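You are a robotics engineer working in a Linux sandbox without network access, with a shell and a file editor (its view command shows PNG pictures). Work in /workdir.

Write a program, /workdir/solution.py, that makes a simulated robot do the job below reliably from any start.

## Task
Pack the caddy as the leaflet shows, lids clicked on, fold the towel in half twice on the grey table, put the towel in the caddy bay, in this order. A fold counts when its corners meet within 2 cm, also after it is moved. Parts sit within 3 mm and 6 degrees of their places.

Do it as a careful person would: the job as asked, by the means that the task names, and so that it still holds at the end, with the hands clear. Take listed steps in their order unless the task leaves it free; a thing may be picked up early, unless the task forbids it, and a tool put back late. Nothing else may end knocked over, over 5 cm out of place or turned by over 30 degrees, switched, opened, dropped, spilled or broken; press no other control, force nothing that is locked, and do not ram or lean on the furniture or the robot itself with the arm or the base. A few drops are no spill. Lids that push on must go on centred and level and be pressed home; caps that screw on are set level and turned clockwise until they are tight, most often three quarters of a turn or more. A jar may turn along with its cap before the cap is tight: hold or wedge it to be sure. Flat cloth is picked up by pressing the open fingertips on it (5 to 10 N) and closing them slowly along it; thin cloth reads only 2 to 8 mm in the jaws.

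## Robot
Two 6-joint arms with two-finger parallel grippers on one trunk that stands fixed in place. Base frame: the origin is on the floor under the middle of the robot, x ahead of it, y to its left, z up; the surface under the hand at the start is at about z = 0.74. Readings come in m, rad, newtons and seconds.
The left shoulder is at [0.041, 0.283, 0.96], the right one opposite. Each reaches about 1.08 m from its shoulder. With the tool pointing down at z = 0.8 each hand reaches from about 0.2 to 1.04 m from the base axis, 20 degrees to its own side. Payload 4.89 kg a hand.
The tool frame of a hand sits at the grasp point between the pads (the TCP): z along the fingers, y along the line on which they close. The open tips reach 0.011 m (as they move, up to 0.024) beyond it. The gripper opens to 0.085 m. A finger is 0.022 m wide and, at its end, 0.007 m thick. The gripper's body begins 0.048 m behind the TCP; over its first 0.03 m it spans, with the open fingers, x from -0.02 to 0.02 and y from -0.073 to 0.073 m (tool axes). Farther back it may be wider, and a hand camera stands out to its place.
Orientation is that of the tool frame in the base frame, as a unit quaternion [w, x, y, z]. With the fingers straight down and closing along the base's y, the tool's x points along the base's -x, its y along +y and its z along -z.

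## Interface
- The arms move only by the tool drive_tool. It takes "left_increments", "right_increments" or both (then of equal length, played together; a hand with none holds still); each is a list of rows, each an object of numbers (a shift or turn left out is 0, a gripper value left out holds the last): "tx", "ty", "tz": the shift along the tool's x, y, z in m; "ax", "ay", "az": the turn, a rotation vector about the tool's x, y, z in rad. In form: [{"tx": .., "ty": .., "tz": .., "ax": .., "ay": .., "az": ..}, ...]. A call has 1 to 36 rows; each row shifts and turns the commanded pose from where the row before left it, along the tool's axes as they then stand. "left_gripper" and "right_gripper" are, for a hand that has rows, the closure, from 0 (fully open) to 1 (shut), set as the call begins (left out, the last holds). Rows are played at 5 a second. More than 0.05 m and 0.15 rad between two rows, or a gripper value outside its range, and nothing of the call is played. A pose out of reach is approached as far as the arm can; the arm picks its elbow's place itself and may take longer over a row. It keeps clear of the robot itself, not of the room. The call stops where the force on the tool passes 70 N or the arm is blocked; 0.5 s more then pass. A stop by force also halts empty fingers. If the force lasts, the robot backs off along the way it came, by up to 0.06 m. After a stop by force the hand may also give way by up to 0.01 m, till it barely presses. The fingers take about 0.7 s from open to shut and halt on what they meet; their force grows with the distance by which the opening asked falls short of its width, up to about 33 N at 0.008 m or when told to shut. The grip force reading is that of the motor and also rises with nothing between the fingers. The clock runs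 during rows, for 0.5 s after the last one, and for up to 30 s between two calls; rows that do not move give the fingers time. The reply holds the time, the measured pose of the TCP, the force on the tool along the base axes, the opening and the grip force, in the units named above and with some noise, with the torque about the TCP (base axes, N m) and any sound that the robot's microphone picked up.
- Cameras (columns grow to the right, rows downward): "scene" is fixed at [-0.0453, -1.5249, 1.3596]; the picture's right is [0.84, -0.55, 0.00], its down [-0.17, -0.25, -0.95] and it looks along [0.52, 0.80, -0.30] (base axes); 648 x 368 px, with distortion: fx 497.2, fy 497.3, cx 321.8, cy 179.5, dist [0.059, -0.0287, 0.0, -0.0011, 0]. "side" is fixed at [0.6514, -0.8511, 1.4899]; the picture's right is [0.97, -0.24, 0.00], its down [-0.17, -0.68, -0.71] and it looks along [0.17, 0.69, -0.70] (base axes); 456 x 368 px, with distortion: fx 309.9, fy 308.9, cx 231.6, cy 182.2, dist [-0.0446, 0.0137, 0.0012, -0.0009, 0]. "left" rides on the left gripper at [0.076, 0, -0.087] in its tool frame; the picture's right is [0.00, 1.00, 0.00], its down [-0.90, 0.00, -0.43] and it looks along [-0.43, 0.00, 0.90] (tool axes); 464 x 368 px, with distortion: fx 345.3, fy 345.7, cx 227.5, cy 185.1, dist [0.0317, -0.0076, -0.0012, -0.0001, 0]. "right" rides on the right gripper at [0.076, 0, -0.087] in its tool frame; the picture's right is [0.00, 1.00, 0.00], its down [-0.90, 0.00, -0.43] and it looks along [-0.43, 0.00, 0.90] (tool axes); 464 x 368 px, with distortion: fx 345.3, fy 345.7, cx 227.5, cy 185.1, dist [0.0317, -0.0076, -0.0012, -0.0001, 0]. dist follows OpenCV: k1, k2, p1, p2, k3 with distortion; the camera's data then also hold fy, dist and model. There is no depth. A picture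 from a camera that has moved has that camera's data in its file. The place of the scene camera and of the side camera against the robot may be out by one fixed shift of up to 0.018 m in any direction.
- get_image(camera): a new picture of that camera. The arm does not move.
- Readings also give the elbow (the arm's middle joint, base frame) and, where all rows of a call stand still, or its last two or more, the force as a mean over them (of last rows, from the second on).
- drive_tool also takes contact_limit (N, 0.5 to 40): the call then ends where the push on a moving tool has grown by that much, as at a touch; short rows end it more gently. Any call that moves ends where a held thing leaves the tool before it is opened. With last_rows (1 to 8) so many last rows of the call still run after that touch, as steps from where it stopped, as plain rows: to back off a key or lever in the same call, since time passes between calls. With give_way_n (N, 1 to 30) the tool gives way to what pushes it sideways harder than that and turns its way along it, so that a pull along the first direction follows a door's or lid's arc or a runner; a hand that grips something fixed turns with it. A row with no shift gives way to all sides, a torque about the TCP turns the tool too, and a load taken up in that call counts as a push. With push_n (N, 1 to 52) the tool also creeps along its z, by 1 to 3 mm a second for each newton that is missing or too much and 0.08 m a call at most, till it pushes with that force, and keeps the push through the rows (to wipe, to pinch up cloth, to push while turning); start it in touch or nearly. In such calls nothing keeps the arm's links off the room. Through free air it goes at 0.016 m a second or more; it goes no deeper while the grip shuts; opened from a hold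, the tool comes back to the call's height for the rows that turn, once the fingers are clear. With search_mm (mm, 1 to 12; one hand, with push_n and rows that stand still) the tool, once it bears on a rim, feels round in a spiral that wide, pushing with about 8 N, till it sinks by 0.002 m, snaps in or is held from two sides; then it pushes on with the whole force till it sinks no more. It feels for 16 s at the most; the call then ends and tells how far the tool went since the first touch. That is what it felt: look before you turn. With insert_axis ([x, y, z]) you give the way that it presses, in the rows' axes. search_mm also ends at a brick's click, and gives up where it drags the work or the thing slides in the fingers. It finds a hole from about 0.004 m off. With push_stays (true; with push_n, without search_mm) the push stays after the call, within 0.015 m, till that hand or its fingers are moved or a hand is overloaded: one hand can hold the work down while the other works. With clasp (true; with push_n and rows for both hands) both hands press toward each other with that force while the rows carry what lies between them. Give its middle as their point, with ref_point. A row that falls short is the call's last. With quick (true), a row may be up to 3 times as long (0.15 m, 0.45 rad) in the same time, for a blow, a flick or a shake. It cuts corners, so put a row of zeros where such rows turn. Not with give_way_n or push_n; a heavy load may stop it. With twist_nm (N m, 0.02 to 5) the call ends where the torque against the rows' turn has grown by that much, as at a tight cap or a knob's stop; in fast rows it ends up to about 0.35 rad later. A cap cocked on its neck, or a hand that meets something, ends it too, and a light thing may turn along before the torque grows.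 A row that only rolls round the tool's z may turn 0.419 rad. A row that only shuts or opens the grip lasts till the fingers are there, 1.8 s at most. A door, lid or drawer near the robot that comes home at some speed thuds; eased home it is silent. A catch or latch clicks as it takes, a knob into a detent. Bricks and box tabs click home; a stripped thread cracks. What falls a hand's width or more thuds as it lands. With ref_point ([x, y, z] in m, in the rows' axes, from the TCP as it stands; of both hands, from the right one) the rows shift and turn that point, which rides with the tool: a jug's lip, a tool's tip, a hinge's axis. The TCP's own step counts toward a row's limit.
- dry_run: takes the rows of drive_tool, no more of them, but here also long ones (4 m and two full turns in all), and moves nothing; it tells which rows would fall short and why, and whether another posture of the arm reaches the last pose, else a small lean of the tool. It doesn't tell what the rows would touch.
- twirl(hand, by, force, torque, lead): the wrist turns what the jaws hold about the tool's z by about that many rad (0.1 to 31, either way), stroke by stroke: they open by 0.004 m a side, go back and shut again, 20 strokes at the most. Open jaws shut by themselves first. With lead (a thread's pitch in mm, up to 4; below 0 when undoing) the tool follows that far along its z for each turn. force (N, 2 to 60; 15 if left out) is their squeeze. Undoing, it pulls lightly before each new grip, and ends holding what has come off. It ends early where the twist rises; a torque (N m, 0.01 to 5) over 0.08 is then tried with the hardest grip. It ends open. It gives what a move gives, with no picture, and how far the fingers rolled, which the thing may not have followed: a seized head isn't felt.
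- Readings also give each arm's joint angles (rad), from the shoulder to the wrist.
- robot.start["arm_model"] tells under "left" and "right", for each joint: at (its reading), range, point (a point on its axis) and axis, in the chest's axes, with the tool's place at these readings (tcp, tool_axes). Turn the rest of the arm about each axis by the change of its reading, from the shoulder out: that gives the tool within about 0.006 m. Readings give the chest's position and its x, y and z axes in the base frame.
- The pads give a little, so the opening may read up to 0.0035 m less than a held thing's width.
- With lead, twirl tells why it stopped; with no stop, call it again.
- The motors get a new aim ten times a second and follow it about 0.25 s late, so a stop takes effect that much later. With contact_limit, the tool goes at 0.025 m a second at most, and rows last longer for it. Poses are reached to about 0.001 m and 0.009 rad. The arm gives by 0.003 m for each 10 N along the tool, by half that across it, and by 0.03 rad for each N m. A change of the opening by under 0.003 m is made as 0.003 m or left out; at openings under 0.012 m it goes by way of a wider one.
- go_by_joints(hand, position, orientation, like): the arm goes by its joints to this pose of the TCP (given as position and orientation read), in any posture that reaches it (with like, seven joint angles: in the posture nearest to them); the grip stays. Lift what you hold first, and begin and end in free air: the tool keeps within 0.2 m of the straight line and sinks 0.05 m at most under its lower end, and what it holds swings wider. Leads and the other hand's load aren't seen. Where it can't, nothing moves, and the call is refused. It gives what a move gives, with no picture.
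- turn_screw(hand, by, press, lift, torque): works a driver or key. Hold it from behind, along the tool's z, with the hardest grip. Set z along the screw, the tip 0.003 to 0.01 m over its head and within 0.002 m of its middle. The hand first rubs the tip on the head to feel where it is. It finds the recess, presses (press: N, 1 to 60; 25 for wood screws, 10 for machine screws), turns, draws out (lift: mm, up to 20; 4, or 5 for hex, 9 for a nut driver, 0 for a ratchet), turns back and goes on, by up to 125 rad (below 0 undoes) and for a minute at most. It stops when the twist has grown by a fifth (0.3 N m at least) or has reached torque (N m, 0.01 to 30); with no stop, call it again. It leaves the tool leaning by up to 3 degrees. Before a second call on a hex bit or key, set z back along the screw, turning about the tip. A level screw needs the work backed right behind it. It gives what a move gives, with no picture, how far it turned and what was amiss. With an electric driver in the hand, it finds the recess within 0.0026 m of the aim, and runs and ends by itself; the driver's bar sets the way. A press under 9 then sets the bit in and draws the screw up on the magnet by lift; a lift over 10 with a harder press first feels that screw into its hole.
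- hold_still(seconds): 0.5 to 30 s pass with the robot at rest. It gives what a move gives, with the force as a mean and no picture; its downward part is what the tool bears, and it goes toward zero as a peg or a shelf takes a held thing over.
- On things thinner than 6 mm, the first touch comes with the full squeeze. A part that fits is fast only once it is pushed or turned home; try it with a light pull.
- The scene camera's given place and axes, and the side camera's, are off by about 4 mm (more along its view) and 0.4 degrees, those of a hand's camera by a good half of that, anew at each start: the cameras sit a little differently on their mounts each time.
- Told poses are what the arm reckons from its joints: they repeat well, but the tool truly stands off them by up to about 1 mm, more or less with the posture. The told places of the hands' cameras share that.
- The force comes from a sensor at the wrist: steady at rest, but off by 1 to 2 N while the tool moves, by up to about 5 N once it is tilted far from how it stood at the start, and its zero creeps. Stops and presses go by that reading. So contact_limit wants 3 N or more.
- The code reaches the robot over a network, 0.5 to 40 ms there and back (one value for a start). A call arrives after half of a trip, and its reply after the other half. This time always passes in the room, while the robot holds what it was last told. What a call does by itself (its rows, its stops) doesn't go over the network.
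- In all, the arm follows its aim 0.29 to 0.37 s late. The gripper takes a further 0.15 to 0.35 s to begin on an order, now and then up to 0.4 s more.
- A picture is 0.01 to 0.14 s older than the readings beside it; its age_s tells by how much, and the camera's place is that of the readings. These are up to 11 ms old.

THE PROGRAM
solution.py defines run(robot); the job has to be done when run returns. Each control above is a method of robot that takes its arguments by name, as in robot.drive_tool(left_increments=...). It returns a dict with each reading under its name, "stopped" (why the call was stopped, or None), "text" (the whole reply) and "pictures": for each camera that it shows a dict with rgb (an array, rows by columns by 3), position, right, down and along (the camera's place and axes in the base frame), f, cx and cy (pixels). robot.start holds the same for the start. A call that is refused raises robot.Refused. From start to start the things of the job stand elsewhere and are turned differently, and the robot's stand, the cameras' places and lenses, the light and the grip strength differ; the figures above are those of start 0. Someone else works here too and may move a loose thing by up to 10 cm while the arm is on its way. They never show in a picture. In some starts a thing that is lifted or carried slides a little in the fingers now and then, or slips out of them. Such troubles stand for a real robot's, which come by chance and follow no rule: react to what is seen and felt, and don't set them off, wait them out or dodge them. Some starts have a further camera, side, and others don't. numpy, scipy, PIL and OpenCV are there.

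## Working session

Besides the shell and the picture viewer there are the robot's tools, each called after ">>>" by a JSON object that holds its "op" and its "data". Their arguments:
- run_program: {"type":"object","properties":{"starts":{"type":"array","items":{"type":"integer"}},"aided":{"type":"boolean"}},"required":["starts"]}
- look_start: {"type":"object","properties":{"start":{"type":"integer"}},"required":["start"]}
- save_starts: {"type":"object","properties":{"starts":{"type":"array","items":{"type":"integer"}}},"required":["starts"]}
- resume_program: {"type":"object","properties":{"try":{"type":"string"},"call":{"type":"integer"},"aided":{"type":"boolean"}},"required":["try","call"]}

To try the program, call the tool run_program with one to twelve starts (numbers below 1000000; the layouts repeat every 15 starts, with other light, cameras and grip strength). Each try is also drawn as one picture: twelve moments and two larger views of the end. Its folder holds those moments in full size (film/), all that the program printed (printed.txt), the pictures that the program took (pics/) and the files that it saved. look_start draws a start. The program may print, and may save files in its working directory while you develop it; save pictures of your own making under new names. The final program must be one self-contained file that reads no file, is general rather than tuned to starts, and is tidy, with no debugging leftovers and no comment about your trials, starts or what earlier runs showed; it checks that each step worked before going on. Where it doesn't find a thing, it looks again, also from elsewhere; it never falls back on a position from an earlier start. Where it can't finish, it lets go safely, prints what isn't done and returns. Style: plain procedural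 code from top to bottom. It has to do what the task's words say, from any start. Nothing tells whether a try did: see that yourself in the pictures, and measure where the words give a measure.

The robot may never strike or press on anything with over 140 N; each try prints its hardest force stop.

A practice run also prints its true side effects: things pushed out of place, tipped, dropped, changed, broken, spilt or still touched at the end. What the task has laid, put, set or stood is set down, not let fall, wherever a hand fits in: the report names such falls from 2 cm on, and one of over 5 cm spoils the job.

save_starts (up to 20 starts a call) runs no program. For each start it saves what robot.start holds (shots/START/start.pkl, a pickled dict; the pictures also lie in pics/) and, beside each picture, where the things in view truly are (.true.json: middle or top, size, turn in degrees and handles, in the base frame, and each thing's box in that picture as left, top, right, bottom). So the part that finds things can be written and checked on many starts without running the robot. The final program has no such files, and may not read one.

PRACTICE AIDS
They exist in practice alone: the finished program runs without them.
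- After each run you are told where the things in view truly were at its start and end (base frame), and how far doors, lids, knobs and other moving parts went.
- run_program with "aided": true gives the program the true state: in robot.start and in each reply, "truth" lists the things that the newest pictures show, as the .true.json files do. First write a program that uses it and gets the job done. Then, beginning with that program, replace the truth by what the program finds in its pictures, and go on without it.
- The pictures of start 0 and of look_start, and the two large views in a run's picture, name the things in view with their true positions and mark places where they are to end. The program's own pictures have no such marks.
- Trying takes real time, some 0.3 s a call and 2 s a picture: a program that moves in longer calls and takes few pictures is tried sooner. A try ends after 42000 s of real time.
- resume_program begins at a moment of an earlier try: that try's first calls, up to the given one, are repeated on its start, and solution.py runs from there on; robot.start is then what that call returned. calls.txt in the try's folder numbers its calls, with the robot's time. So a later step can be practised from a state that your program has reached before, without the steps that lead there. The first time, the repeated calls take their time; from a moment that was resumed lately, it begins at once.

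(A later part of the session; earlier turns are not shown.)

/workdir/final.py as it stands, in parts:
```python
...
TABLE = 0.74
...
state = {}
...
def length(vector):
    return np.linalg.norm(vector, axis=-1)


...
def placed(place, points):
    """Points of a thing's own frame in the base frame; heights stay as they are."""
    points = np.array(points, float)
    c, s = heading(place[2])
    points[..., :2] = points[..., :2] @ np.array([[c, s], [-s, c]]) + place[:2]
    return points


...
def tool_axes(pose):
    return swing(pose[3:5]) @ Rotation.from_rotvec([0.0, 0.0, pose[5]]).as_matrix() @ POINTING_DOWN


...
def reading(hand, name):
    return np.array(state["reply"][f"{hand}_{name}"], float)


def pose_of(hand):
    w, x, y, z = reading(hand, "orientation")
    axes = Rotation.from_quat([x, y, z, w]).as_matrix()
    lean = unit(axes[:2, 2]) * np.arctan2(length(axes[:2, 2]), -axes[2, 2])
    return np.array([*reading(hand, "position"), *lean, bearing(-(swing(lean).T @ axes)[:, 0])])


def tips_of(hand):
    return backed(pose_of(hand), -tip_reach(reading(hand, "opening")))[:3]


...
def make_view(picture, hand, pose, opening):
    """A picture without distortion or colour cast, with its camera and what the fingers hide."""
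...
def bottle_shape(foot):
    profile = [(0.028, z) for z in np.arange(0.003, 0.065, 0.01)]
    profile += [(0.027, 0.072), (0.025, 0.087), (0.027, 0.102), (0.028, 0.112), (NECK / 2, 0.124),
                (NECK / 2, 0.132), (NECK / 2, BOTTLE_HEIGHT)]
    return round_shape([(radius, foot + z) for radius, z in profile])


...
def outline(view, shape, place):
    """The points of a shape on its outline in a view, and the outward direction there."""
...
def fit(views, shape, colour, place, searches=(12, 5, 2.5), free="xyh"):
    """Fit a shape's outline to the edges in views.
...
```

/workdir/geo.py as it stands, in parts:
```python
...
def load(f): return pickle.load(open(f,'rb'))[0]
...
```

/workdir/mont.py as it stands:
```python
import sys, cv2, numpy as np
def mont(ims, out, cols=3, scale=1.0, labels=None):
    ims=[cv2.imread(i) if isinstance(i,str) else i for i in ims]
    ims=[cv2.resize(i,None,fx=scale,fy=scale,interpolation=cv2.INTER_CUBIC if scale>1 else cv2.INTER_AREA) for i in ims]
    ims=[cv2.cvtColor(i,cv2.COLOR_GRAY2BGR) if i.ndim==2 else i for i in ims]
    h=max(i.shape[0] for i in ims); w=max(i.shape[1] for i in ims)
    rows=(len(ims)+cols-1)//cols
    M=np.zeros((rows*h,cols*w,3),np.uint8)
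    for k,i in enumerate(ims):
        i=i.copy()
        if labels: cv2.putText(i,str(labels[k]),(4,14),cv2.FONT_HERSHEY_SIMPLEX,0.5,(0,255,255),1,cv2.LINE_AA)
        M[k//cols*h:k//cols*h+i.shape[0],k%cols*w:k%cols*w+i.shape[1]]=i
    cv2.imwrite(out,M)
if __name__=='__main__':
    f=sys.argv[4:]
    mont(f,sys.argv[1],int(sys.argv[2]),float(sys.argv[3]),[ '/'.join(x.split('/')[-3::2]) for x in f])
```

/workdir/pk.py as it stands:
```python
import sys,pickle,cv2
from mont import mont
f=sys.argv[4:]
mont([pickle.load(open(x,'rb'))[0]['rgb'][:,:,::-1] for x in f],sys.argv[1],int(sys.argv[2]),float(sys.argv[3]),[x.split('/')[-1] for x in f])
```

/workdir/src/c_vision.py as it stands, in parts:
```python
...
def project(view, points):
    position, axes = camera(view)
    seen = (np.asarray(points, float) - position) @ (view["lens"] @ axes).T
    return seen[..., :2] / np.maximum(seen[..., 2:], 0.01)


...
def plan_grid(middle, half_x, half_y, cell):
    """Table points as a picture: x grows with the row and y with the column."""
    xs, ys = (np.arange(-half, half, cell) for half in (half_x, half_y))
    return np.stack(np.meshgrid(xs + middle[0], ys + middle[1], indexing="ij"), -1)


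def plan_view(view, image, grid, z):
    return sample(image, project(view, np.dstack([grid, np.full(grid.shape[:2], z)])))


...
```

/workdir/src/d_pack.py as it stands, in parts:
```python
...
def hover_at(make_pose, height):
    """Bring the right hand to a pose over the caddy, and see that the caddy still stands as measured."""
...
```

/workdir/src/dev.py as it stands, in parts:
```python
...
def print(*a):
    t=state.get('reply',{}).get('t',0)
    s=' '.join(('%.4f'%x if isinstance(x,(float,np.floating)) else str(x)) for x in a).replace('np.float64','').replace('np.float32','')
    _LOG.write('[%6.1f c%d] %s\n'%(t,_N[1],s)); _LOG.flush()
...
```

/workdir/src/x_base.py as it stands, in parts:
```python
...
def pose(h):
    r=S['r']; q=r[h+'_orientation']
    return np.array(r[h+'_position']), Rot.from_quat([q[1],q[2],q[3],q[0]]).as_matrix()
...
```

View /workdir/runs/005_start2/film.png

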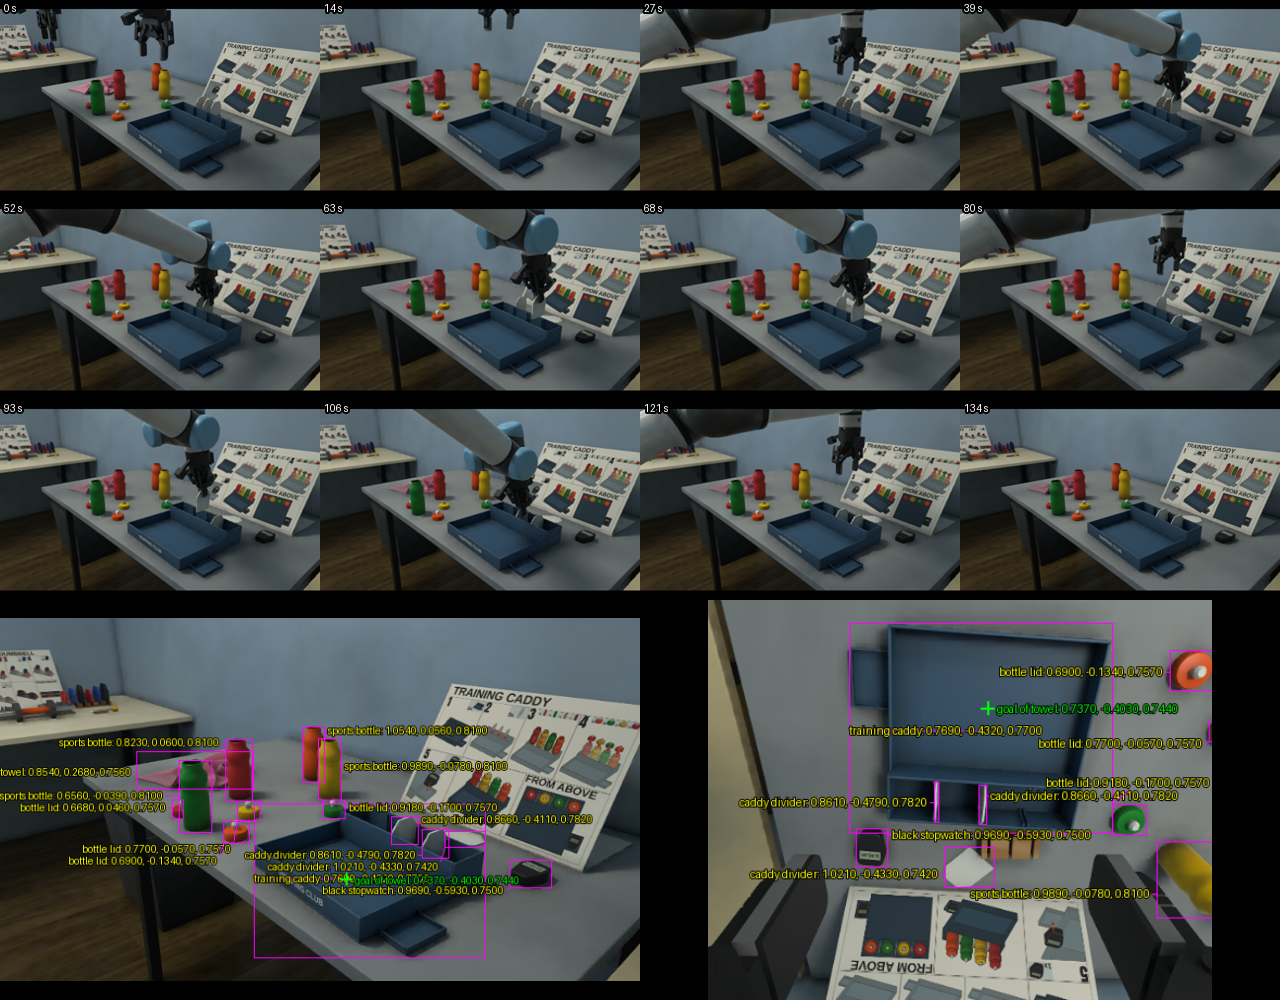

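```bash
cd /workdir; cat runs/005_start2/printed.txt | head; python3 pk.py v/a.png 3 1.0 runs/005_start0/0{19,21,30,60,62,71}*.pkl runs/005_start1/0{95}*.pkl runs/005_start1/095*.pkl runs/005_start3/099*.pkl  runs/005_start3/077*.pkl 2>&1 | tail -1; ls runs/005_start1 runs/005_start3
```

```text
FileNotFoundError: [Errno 2] No such file or directory: 'runs/005_start1/0{95}*.pkl'
runs/005_start1:
003_right_search_for.pkl
005_right_calibrate.pkl
007_right_calibrate.pkl
009_right_calibrate.pkl
011_right_calibrate.pkl
013_right_calibrate.pkl
015_right_search_for.pkl
017_right_search_for.pkl
019_right_pick_divider.pkl
021_right_pick_divider.pkl
027_right_hover_at.pkl
039_right_pick_divider.pkl
041_right_pick_divider.pkl
050_right_hover_at.pkl
063_right_pick_divider.pkl
065_right_pick_divider.pkl
074_right_hover_at.pkl
091_left_locate.pkl
093_right_locate.pkl
095_right_pick.pkl
097_left_locate.pkl
099_right_locate.pkl
101_right_pick.pkl
103_left_locate.pkl
105_right_locate.pkl
107_right_pick.pkl
calls.txt
film
film.png
log.txt
pics
printed.txt
solution.py

runs/005_start3:
003_right_search_for.pkl
005_right_calibrate.pkl
007_right_calibrate.pkl
009_right_calibrate.pkl
011_right_calibrate.pkl
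013_right_calibrate.pkl
015_right_search_for.pkl
017_right_search_for.pkl
019_right_pick_divider.pkl
021_right_pick_divider.pkl
027_right_hover_at.pkl
040_right_pick_divider.pkl
042_right_pick_divider.pkl
051_right_hover_at.pkl
064_right_pick_divider.pkl
066_right_pick_divider.pkl
072_right_hover_at.pkl
075_right_search_for.pkl
077_right_hover_at.pkl
095_left_locate.pkl
097_right_locate.pkl
099_right_pick.pkl
101_left_locate.pkl
103_right_locate.pkl
105_right_pick.pkl
107_left_locate.pkl
109_right_locate.pkl
111_right_pick.pkl
calls.txt
film
film.png
log.txt
pics
printed.txt
solution.py
```

```bash
cd /workdir; python3 pk.py v/a.png 3 1.0 runs/005_start0/0{19,21,30,60,62,71}*.pkl runs/005_start1/095*.pkl runs/005_start3/099*.pkl  runs/005_start3/077*.pkl
```

```text
(no output)
```

View /workdir/v/a.png

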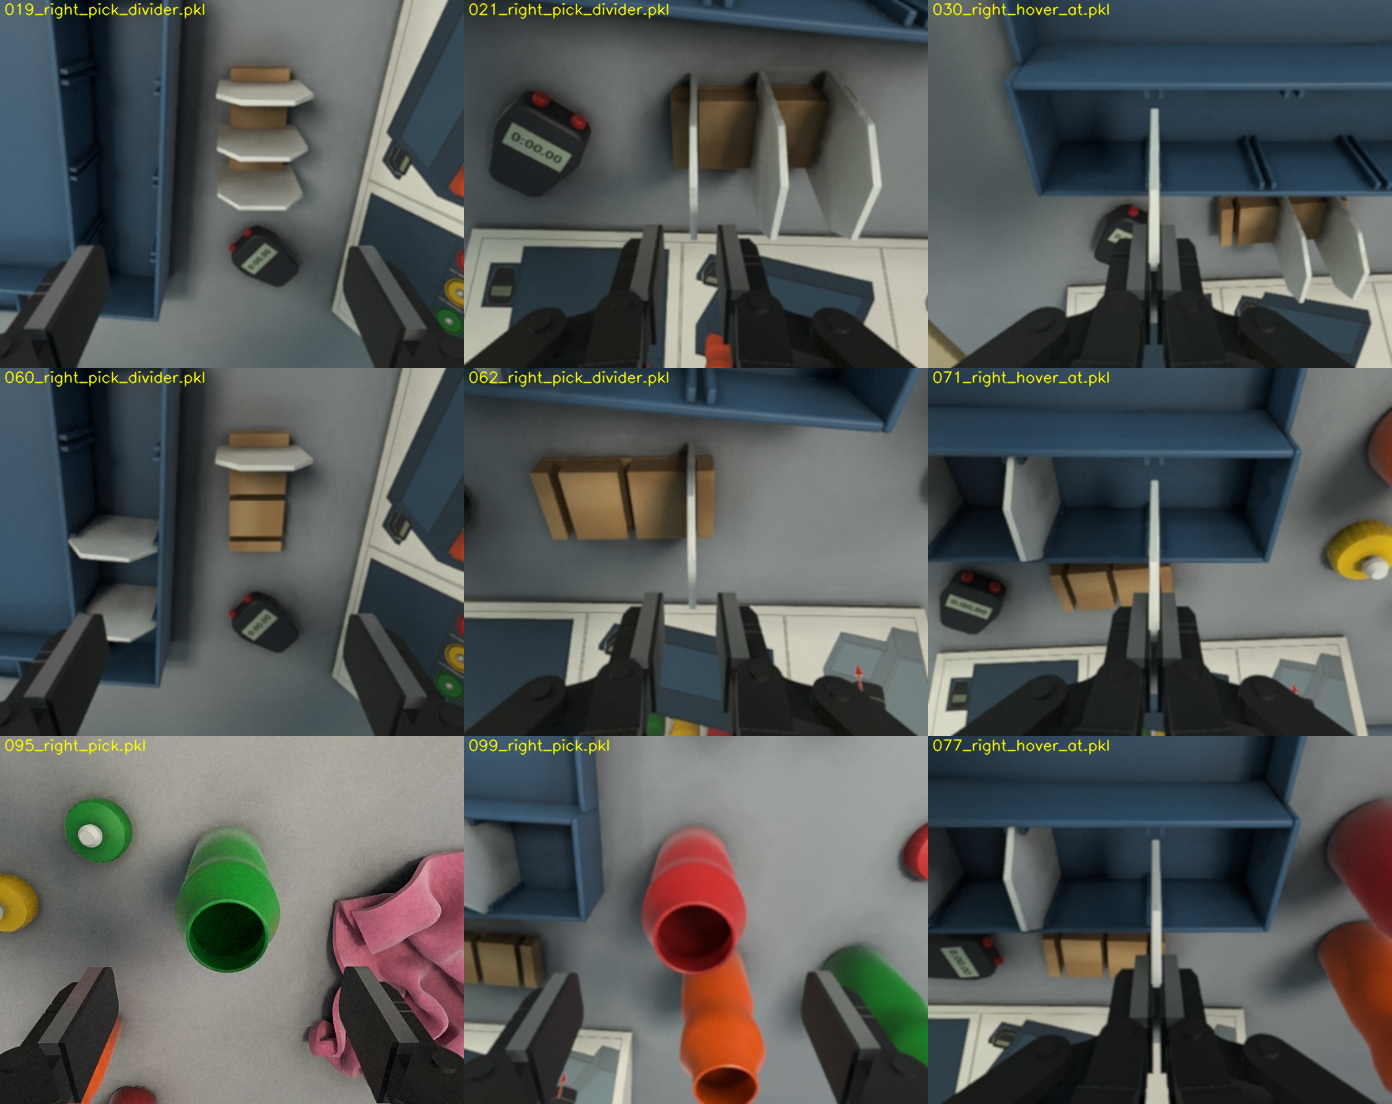

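```bash
cd /workdir; cat > off.py <<'E'
import pickle,cv2,numpy as np,glob,sys
np.set_printoptions(precision=4,suppress=True,linewidth=200)
exec(open('/workdir/final.py').read())
from mont import mont
def lv(f):
    pic,truth,reply,st=pickle.load(open(f,'rb'))
    state.clear(); state.update(st); state['reply']=reply
    hand=f.split('/')[-1].split('_')[1]
    return make_view(pic,hand,pose_of(hand),float(reading(hand,'opening'))),truth
def img(view,k=2):
    im=np.clip(view['rgb'][:,:,::-1],0,255).astype(np.uint8)
    return cv2.resize(im,None,fx=k,fy=k,interpolation=cv2.INTER_CUBIC)
def dots(im,px,col=(0,255,255),k=2,r=1):
    for p in np.reshape(px,(-1,2)):
        if np.isfinite(p).all() and np.abs(p).max()<5000: cv2.circle(im,tuple(np.round(((p+.5)*k-.5)*8).astype(int)),r*8,col,-1,shift=3)
def tr(truth,name): return [t for t in truth if name in t['name']]
E
cat > /tmp/t.py <<'E'
exec(open('/workdir/off.py').read())
ims=[]
for f,c in (('runs/005_start1/095_right_pick.pkl','green'),('runs/005_start3/099_right_pick.pkl','red')):
    v,truth=lv(f); p=state['loose'][('bottle',c)]
    print(p,[t for t in truth if 'sports' in t['name']][:1])
    print(fit([v],bottle_shape(TABLE),c,p,(24,10,4,2.5),'xy'))
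    t=min(tr(truth,'sports'),key=lambda t:length(np.array(t['middle'][:2])-p[:2]))
    pl=np.array([*t['middle'][:2],0]);print(pl)
    im=img(v); dots(im,outline(v,bottle_shape(TABLE),pl)[1]); ims.append(im[100:560,250:700])
mont(ims,'v/a.png',2,1.5)
E
python3 /tmp/t.py
```

```text
[0.7538 0.0226 0.    ] [{'name': 'sports bottle', 'centre': [1.068, 0.045, 0.81], 'size': [0.056, 0.056, 0.14], 'yaw': -91.0, 'tilt': 0, 'foot_top_z': [0.74, 0.88]}]
(array([0.7544, 0.0227, 0.    ]), np.float64(0.0), np.float64(0.484375))Traceback (most recent call last):
  File "/tmp/t.py", line 7, in <module>
    t=min(tr(truth,'sports'),key=lambda t:length(np.array(t['middle'][:2])-p[:2]))
  File "/tmp/t.py", line 7, in <lambda>
    t=min(tr(truth,'sports'),key=lambda t:length(np.array(t['middle'][:2])-p[:2]))
                                                          ~^^^^^^^^^^
KeyError: 'middle'
```

View /workdir/v/a.png

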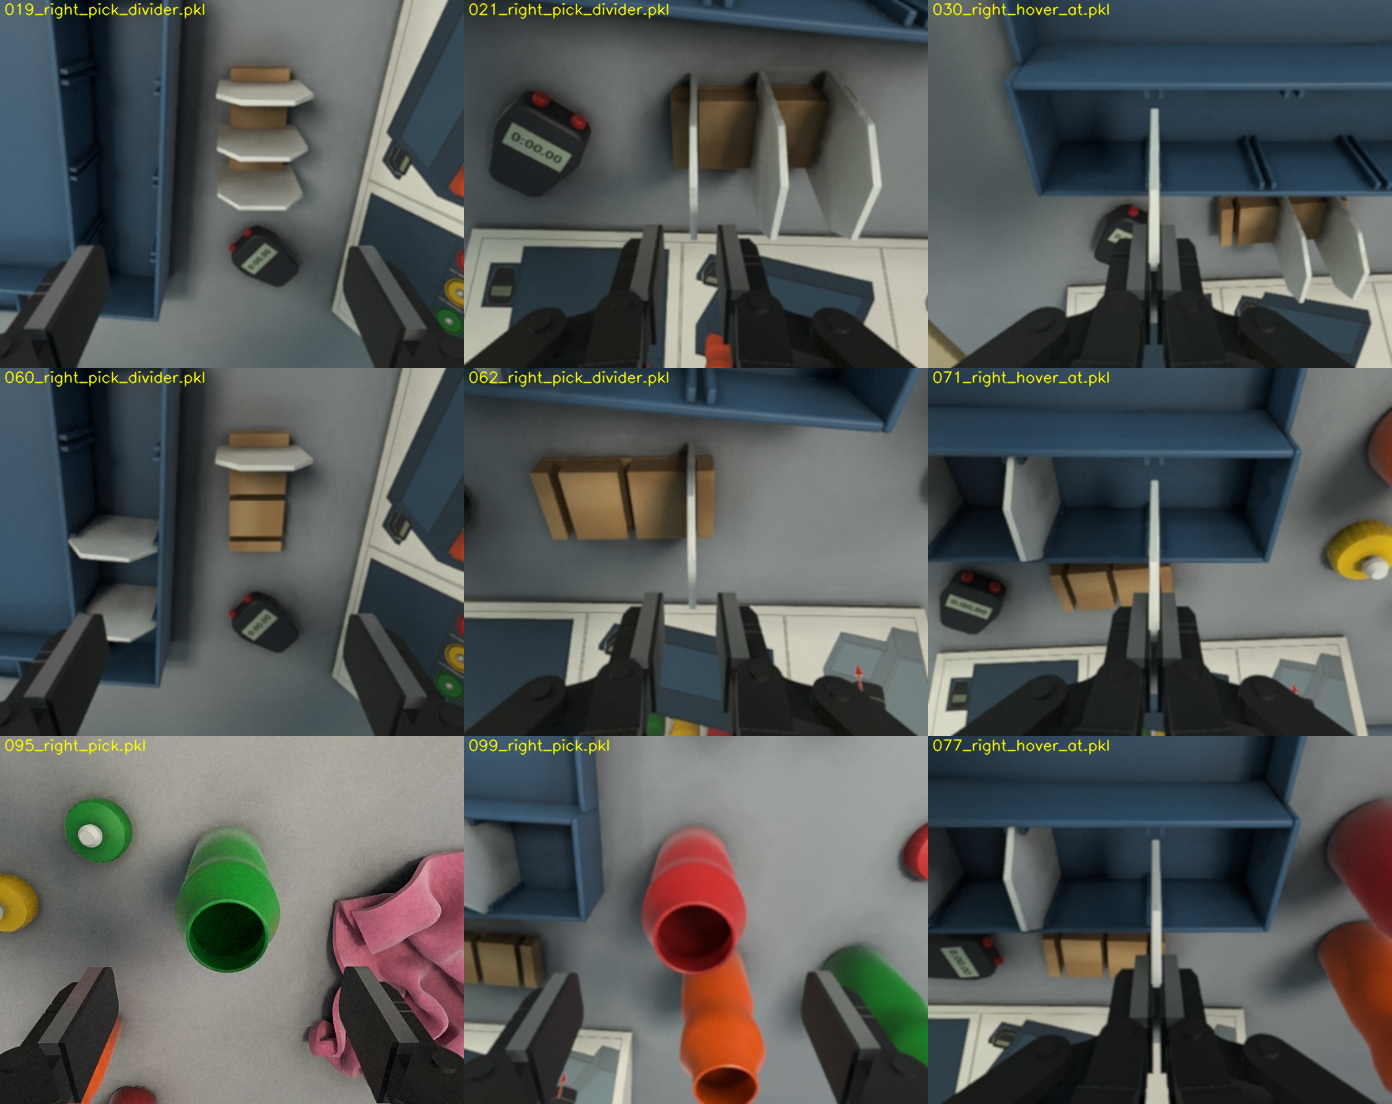

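```bash
cd /workdir; sed -i "s/t\['middle'\]/t['centre']/g" /tmp/t.py; python3 /tmp/t.py && python3 -c "
import pickle
for f in ('runs/005_start3/077_right_hover_at.pkl','runs/005_start3/051_right_hover_at.pkl','runs/005_start0/071_right_hover_at.pkl','runs/005_start0/030_right_hover_at.pkl'):
    p=pickle.load(open(f,'rb'))
    print(p[2]['right_position'],p[2]['right_opening'],p[2]['right_gripper_force'])
    for t in p[1]:
        if 'divider' in t['name'] and t['centre'][2]>.8 or 'training' in t['name']: print(t)
"
```

```text
[0.7538 0.0226 0.    ] [{'name': 'sports bottle', 'centre': [1.068, 0.045, 0.81], 'size': [0.056, 0.056, 0.14], 'yaw': -91.0, 'tilt': 0, 'foot_top_z': [0.74, 0.88]}]
(array([0.7544, 0.0227, 0.    ]), np.float64(0.0), np.float64(0.484375))
[0.755 0.022 0.   ]
[ 0.8585 -0.2304  0.    ] [{'name': 'sports bottle', 'centre': [0.858, -0.23, 0.81], 'size': [0.056, 0.056, 0.14], 'yaw': 112.0, 'tilt': 0, 'foot_top_z': [0.74, 0.88]}]
(array([ 0.8579, -0.2295,  0.    ]), np.float64(0.0), np.float64(0.28191489361702127))
[ 0.858 -0.23   0.   ]
[0.8525, -0.3749, 0.8893] 0.0032 29.0
{'name': 'training caddy', 'centre': [0.77, -0.475, 0.77], 'size': [0.331, 0.262, 0.06], 'yaw': -87.0, 'tilt': 0, 'foot_top_z': [0.74, 0.8]}
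{'name': 'caddy divider', 'centre': [0.86, -0.374, 0.847], 'size': [0.003, 0.063, 0.076], 'yaw': -87.0, 'tilt': 2, 'foot_top_z': [0.808, 0.886]}
[0.8588, -0.4431, 0.891] 0.0032 28.7
{'name': 'training caddy', 'centre': [0.77, -0.474, 0.77], 'size': [0.331, 0.262, 0.06], 'yaw': -87.0, 'tilt': 0, 'foot_top_z': [0.74, 0.8]}
{'name': 'caddy divider', 'centre': [0.864, -0.443, 0.853], 'size': [0.003, 0.063, 0.076], 'yaw': -87.0, 'tilt': 0, 'foot_top_z': [0.815, 0.891]}
[0.8607, -0.3154, 0.8903] 0.0032 27.9
{'name': 'training caddy', 'centre': [0.762, -0.401, 0.77], 'size': [0.331, 0.262, 0.06], 'yaw': -96.0, 'tilt': 0, 'foot_top_z': [0.74, 0.8]}
{'name': 'caddy divider', 'centre': [0.868, -0.316, 0.853], 'size': [0.003, 0.063, 0.076], 'yaw': -96.0, 'tilt': 0, 'foot_top_z': [0.814, 0.891]}
[0.8456, -0.4508, 0.8895] 0.0032 28.1
{'name': 'training caddy', 'centre': [0.761, -0.401, 0.77], 'size': [0.331, 0.262, 0.06], 'yaw': -96.0, 'tilt': 0, 'foot_top_z': [0.74, 0.8]}
{'name': 'caddy divider', 'centre': [0.851, -0.451, 0.851], 'size': [0.003, 0.063, 0.076], 'yaw': -96.0, 'tilt': 0, 'foot_top_z': [0.813, 0.889]}
```

View /workdir/v/a.png

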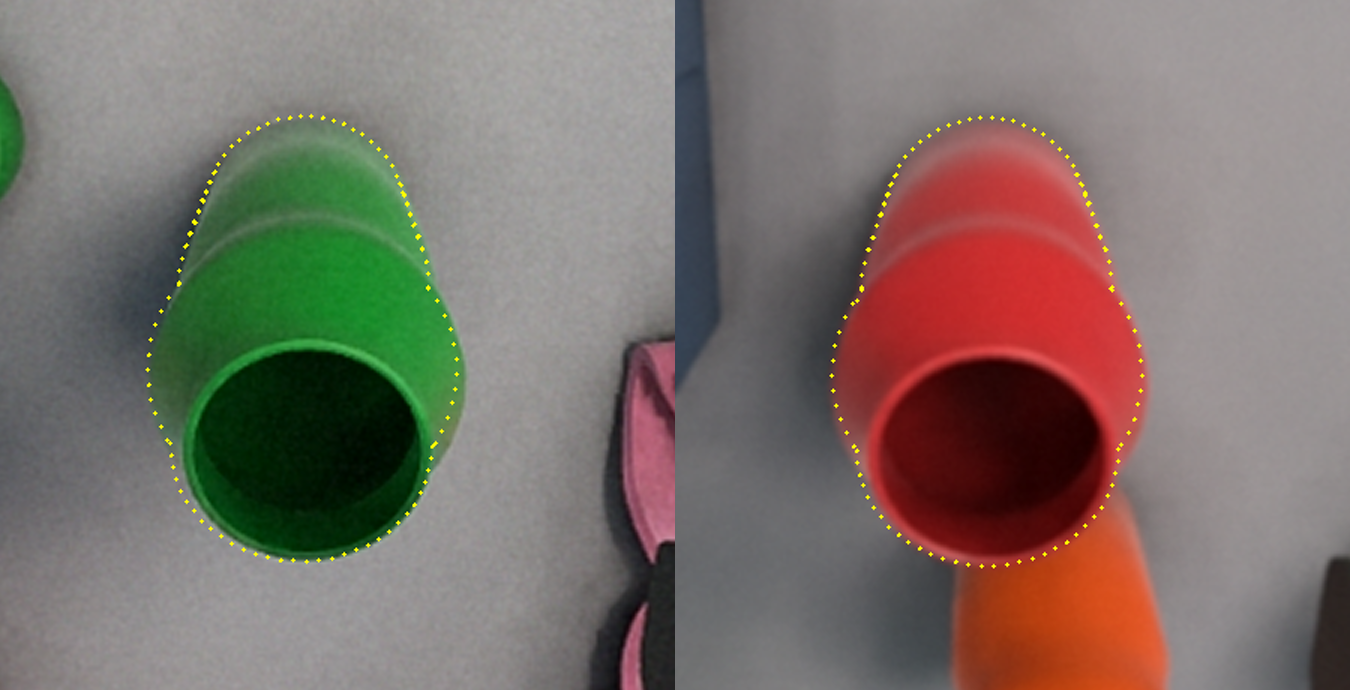

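```bash
cd /workdir; cat > /tmp/t.py <<'E'
exec(open('/workdir/off.py').read())
ims=[]
for f in sorted(glob.glob('runs/005_start*/*hover_at.pkl')):
    v,truth=lv(f); pose=pose_of('right')
    d=[t for t in tr(truth,'divider') if t['centre'][2]>.8][0]
    ax=tool_axes(pose)
    im=img(v,3)
    yaw=pose[5]
    tip=tips_of('right')
    pts=[(-.0315,0,-.052),(-.0315,0,.006),(-.0155,0,.024),(.0155,0,.024)]
    P=placed((*tip[:2],yaw),pts)+[0,0,tip[2]]
    px=project(v,P)
    for p in px: cv2.line(im,(int(p[0]*3+20),int(p[1]*3+1)),(int(p[0]*3+40),int(p[1]*3+1)),(0,255,255),1)
    print(f,np.array(d['centre'])-tip,d['tilt'])
    ims.append(im[270:1104,630:760])
mont(ims,'v/a.png',12,1)
E
python3 /tmp/t.py
```

```text
runs/005_start0/030_right_hover_at.pkl [-0.0009  0.0003 -0.0149] 0
runs/005_start0/048_right_hover_at.pkl [-0.0001 -0.0004 -0.0137] 0
runs/005_start0/071_right_hover_at.pkl [ 0.0009 -0.     -0.0138] 0
runs/005_start1/027_right_hover_at.pkl [-0.0004 -0.0004 -0.0141] 0
runs/005_start1/050_right_hover_at.pkl [ 0.0005 -0.0006 -0.0137] 0
runs/005_start1/074_right_hover_at.pkl [ 0.0001 -0.0006 -0.0145] 0
runs/005_start2/042_right_hover_at.pkl [-0.0017  0.0003 -0.0149] 0
runs/005_start2/064_right_hover_at.pkl [-0.0011  0.0006 -0.0135] 0
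runs/005_start3/027_right_hover_at.pkl [-0.0004 -0.0004 -0.0132] 0
runs/005_start3/051_right_hover_at.pkl [-0.001  -0.0004 -0.0144] 0
runs/005_start3/072_right_hover_at.pkl [-0.0004  0.     -0.0135] 0
runs/005_start3/077_right_hover_at.pkl [ 0.0013  0.0005 -0.0187] 2
```

View /workdir/v/a.png

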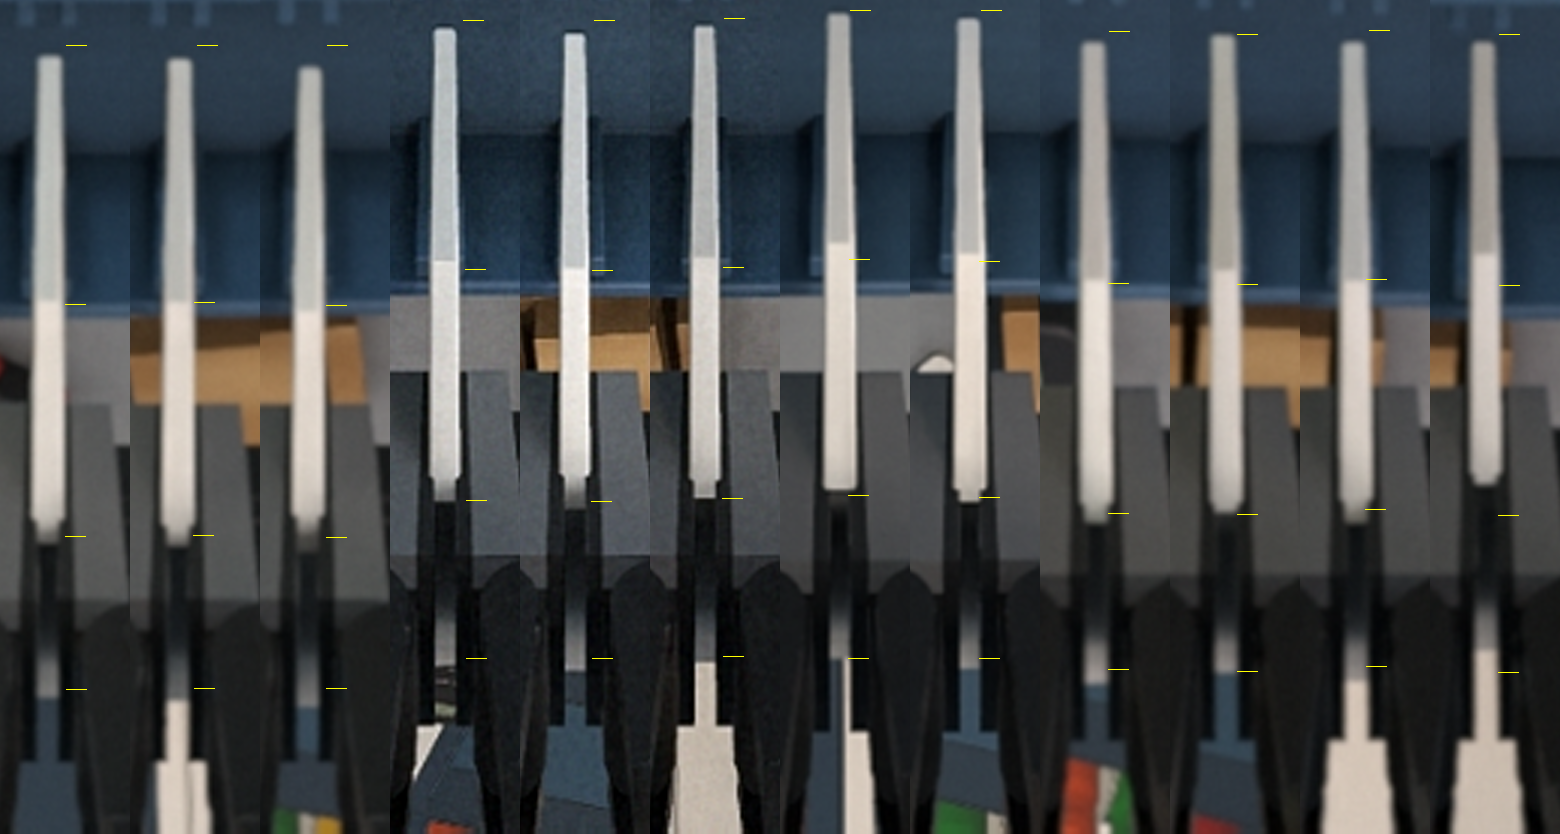

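```bash
cd /workdir; cat > /tmp/t.py <<'E'
exec(open('/workdir/off.py').read())
ims=[]
for f in ('runs/005_start0/109_right_pick_divider.pkl','runs/005_start2/031_right_pick_divider.pkl','runs/005_start2/077_right_pick_divider.pkl'):
    v,truth=lv(f)
    d=[t for t in tr(truth,'divider') if t['tilt']>45]
    print(d)
    if not d: continue
    d=d[0]
    g=plan_grid(d['centre'][:2],.06,.06,.0002)
    im=plan_view(v,v['rgb'],g,d['centre'][2]+.0015)[::-1,::-1,::-1]
    im=np.clip(im,0,255).astype(np.uint8).copy()
    for k in range(0,600,50):
        im[k,::4]=255; im[::4,k]=255
    ims.append(im)
mont(ims,'v/a.png',3,.85)
E
python3 /tmp/t.py
```

```text
[{'name': 'caddy divider', 'centre': [0.871, -0.28, 0.801], 'size': [0.003, 0.063, 0.076], 'yaw': -96.0, 'tilt': 88, 'foot_top_z': [0.798, 0.803]}]
[{'name': 'caddy divider', 'centre': [1.021, -0.433, 0.742], 'size': [0.003, 0.063, 0.076], 'yaw': 70.0, 'tilt': 90, 'foot_top_z': [0.74, 0.743]}]
[{'name': 'caddy divider', 'centre': [1.021, -0.433, 0.742], 'size': [0.003, 0.063, 0.076], 'yaw': 70.0, 'tilt': 90, 'foot_top_z': [0.74, 0.743]}]
```

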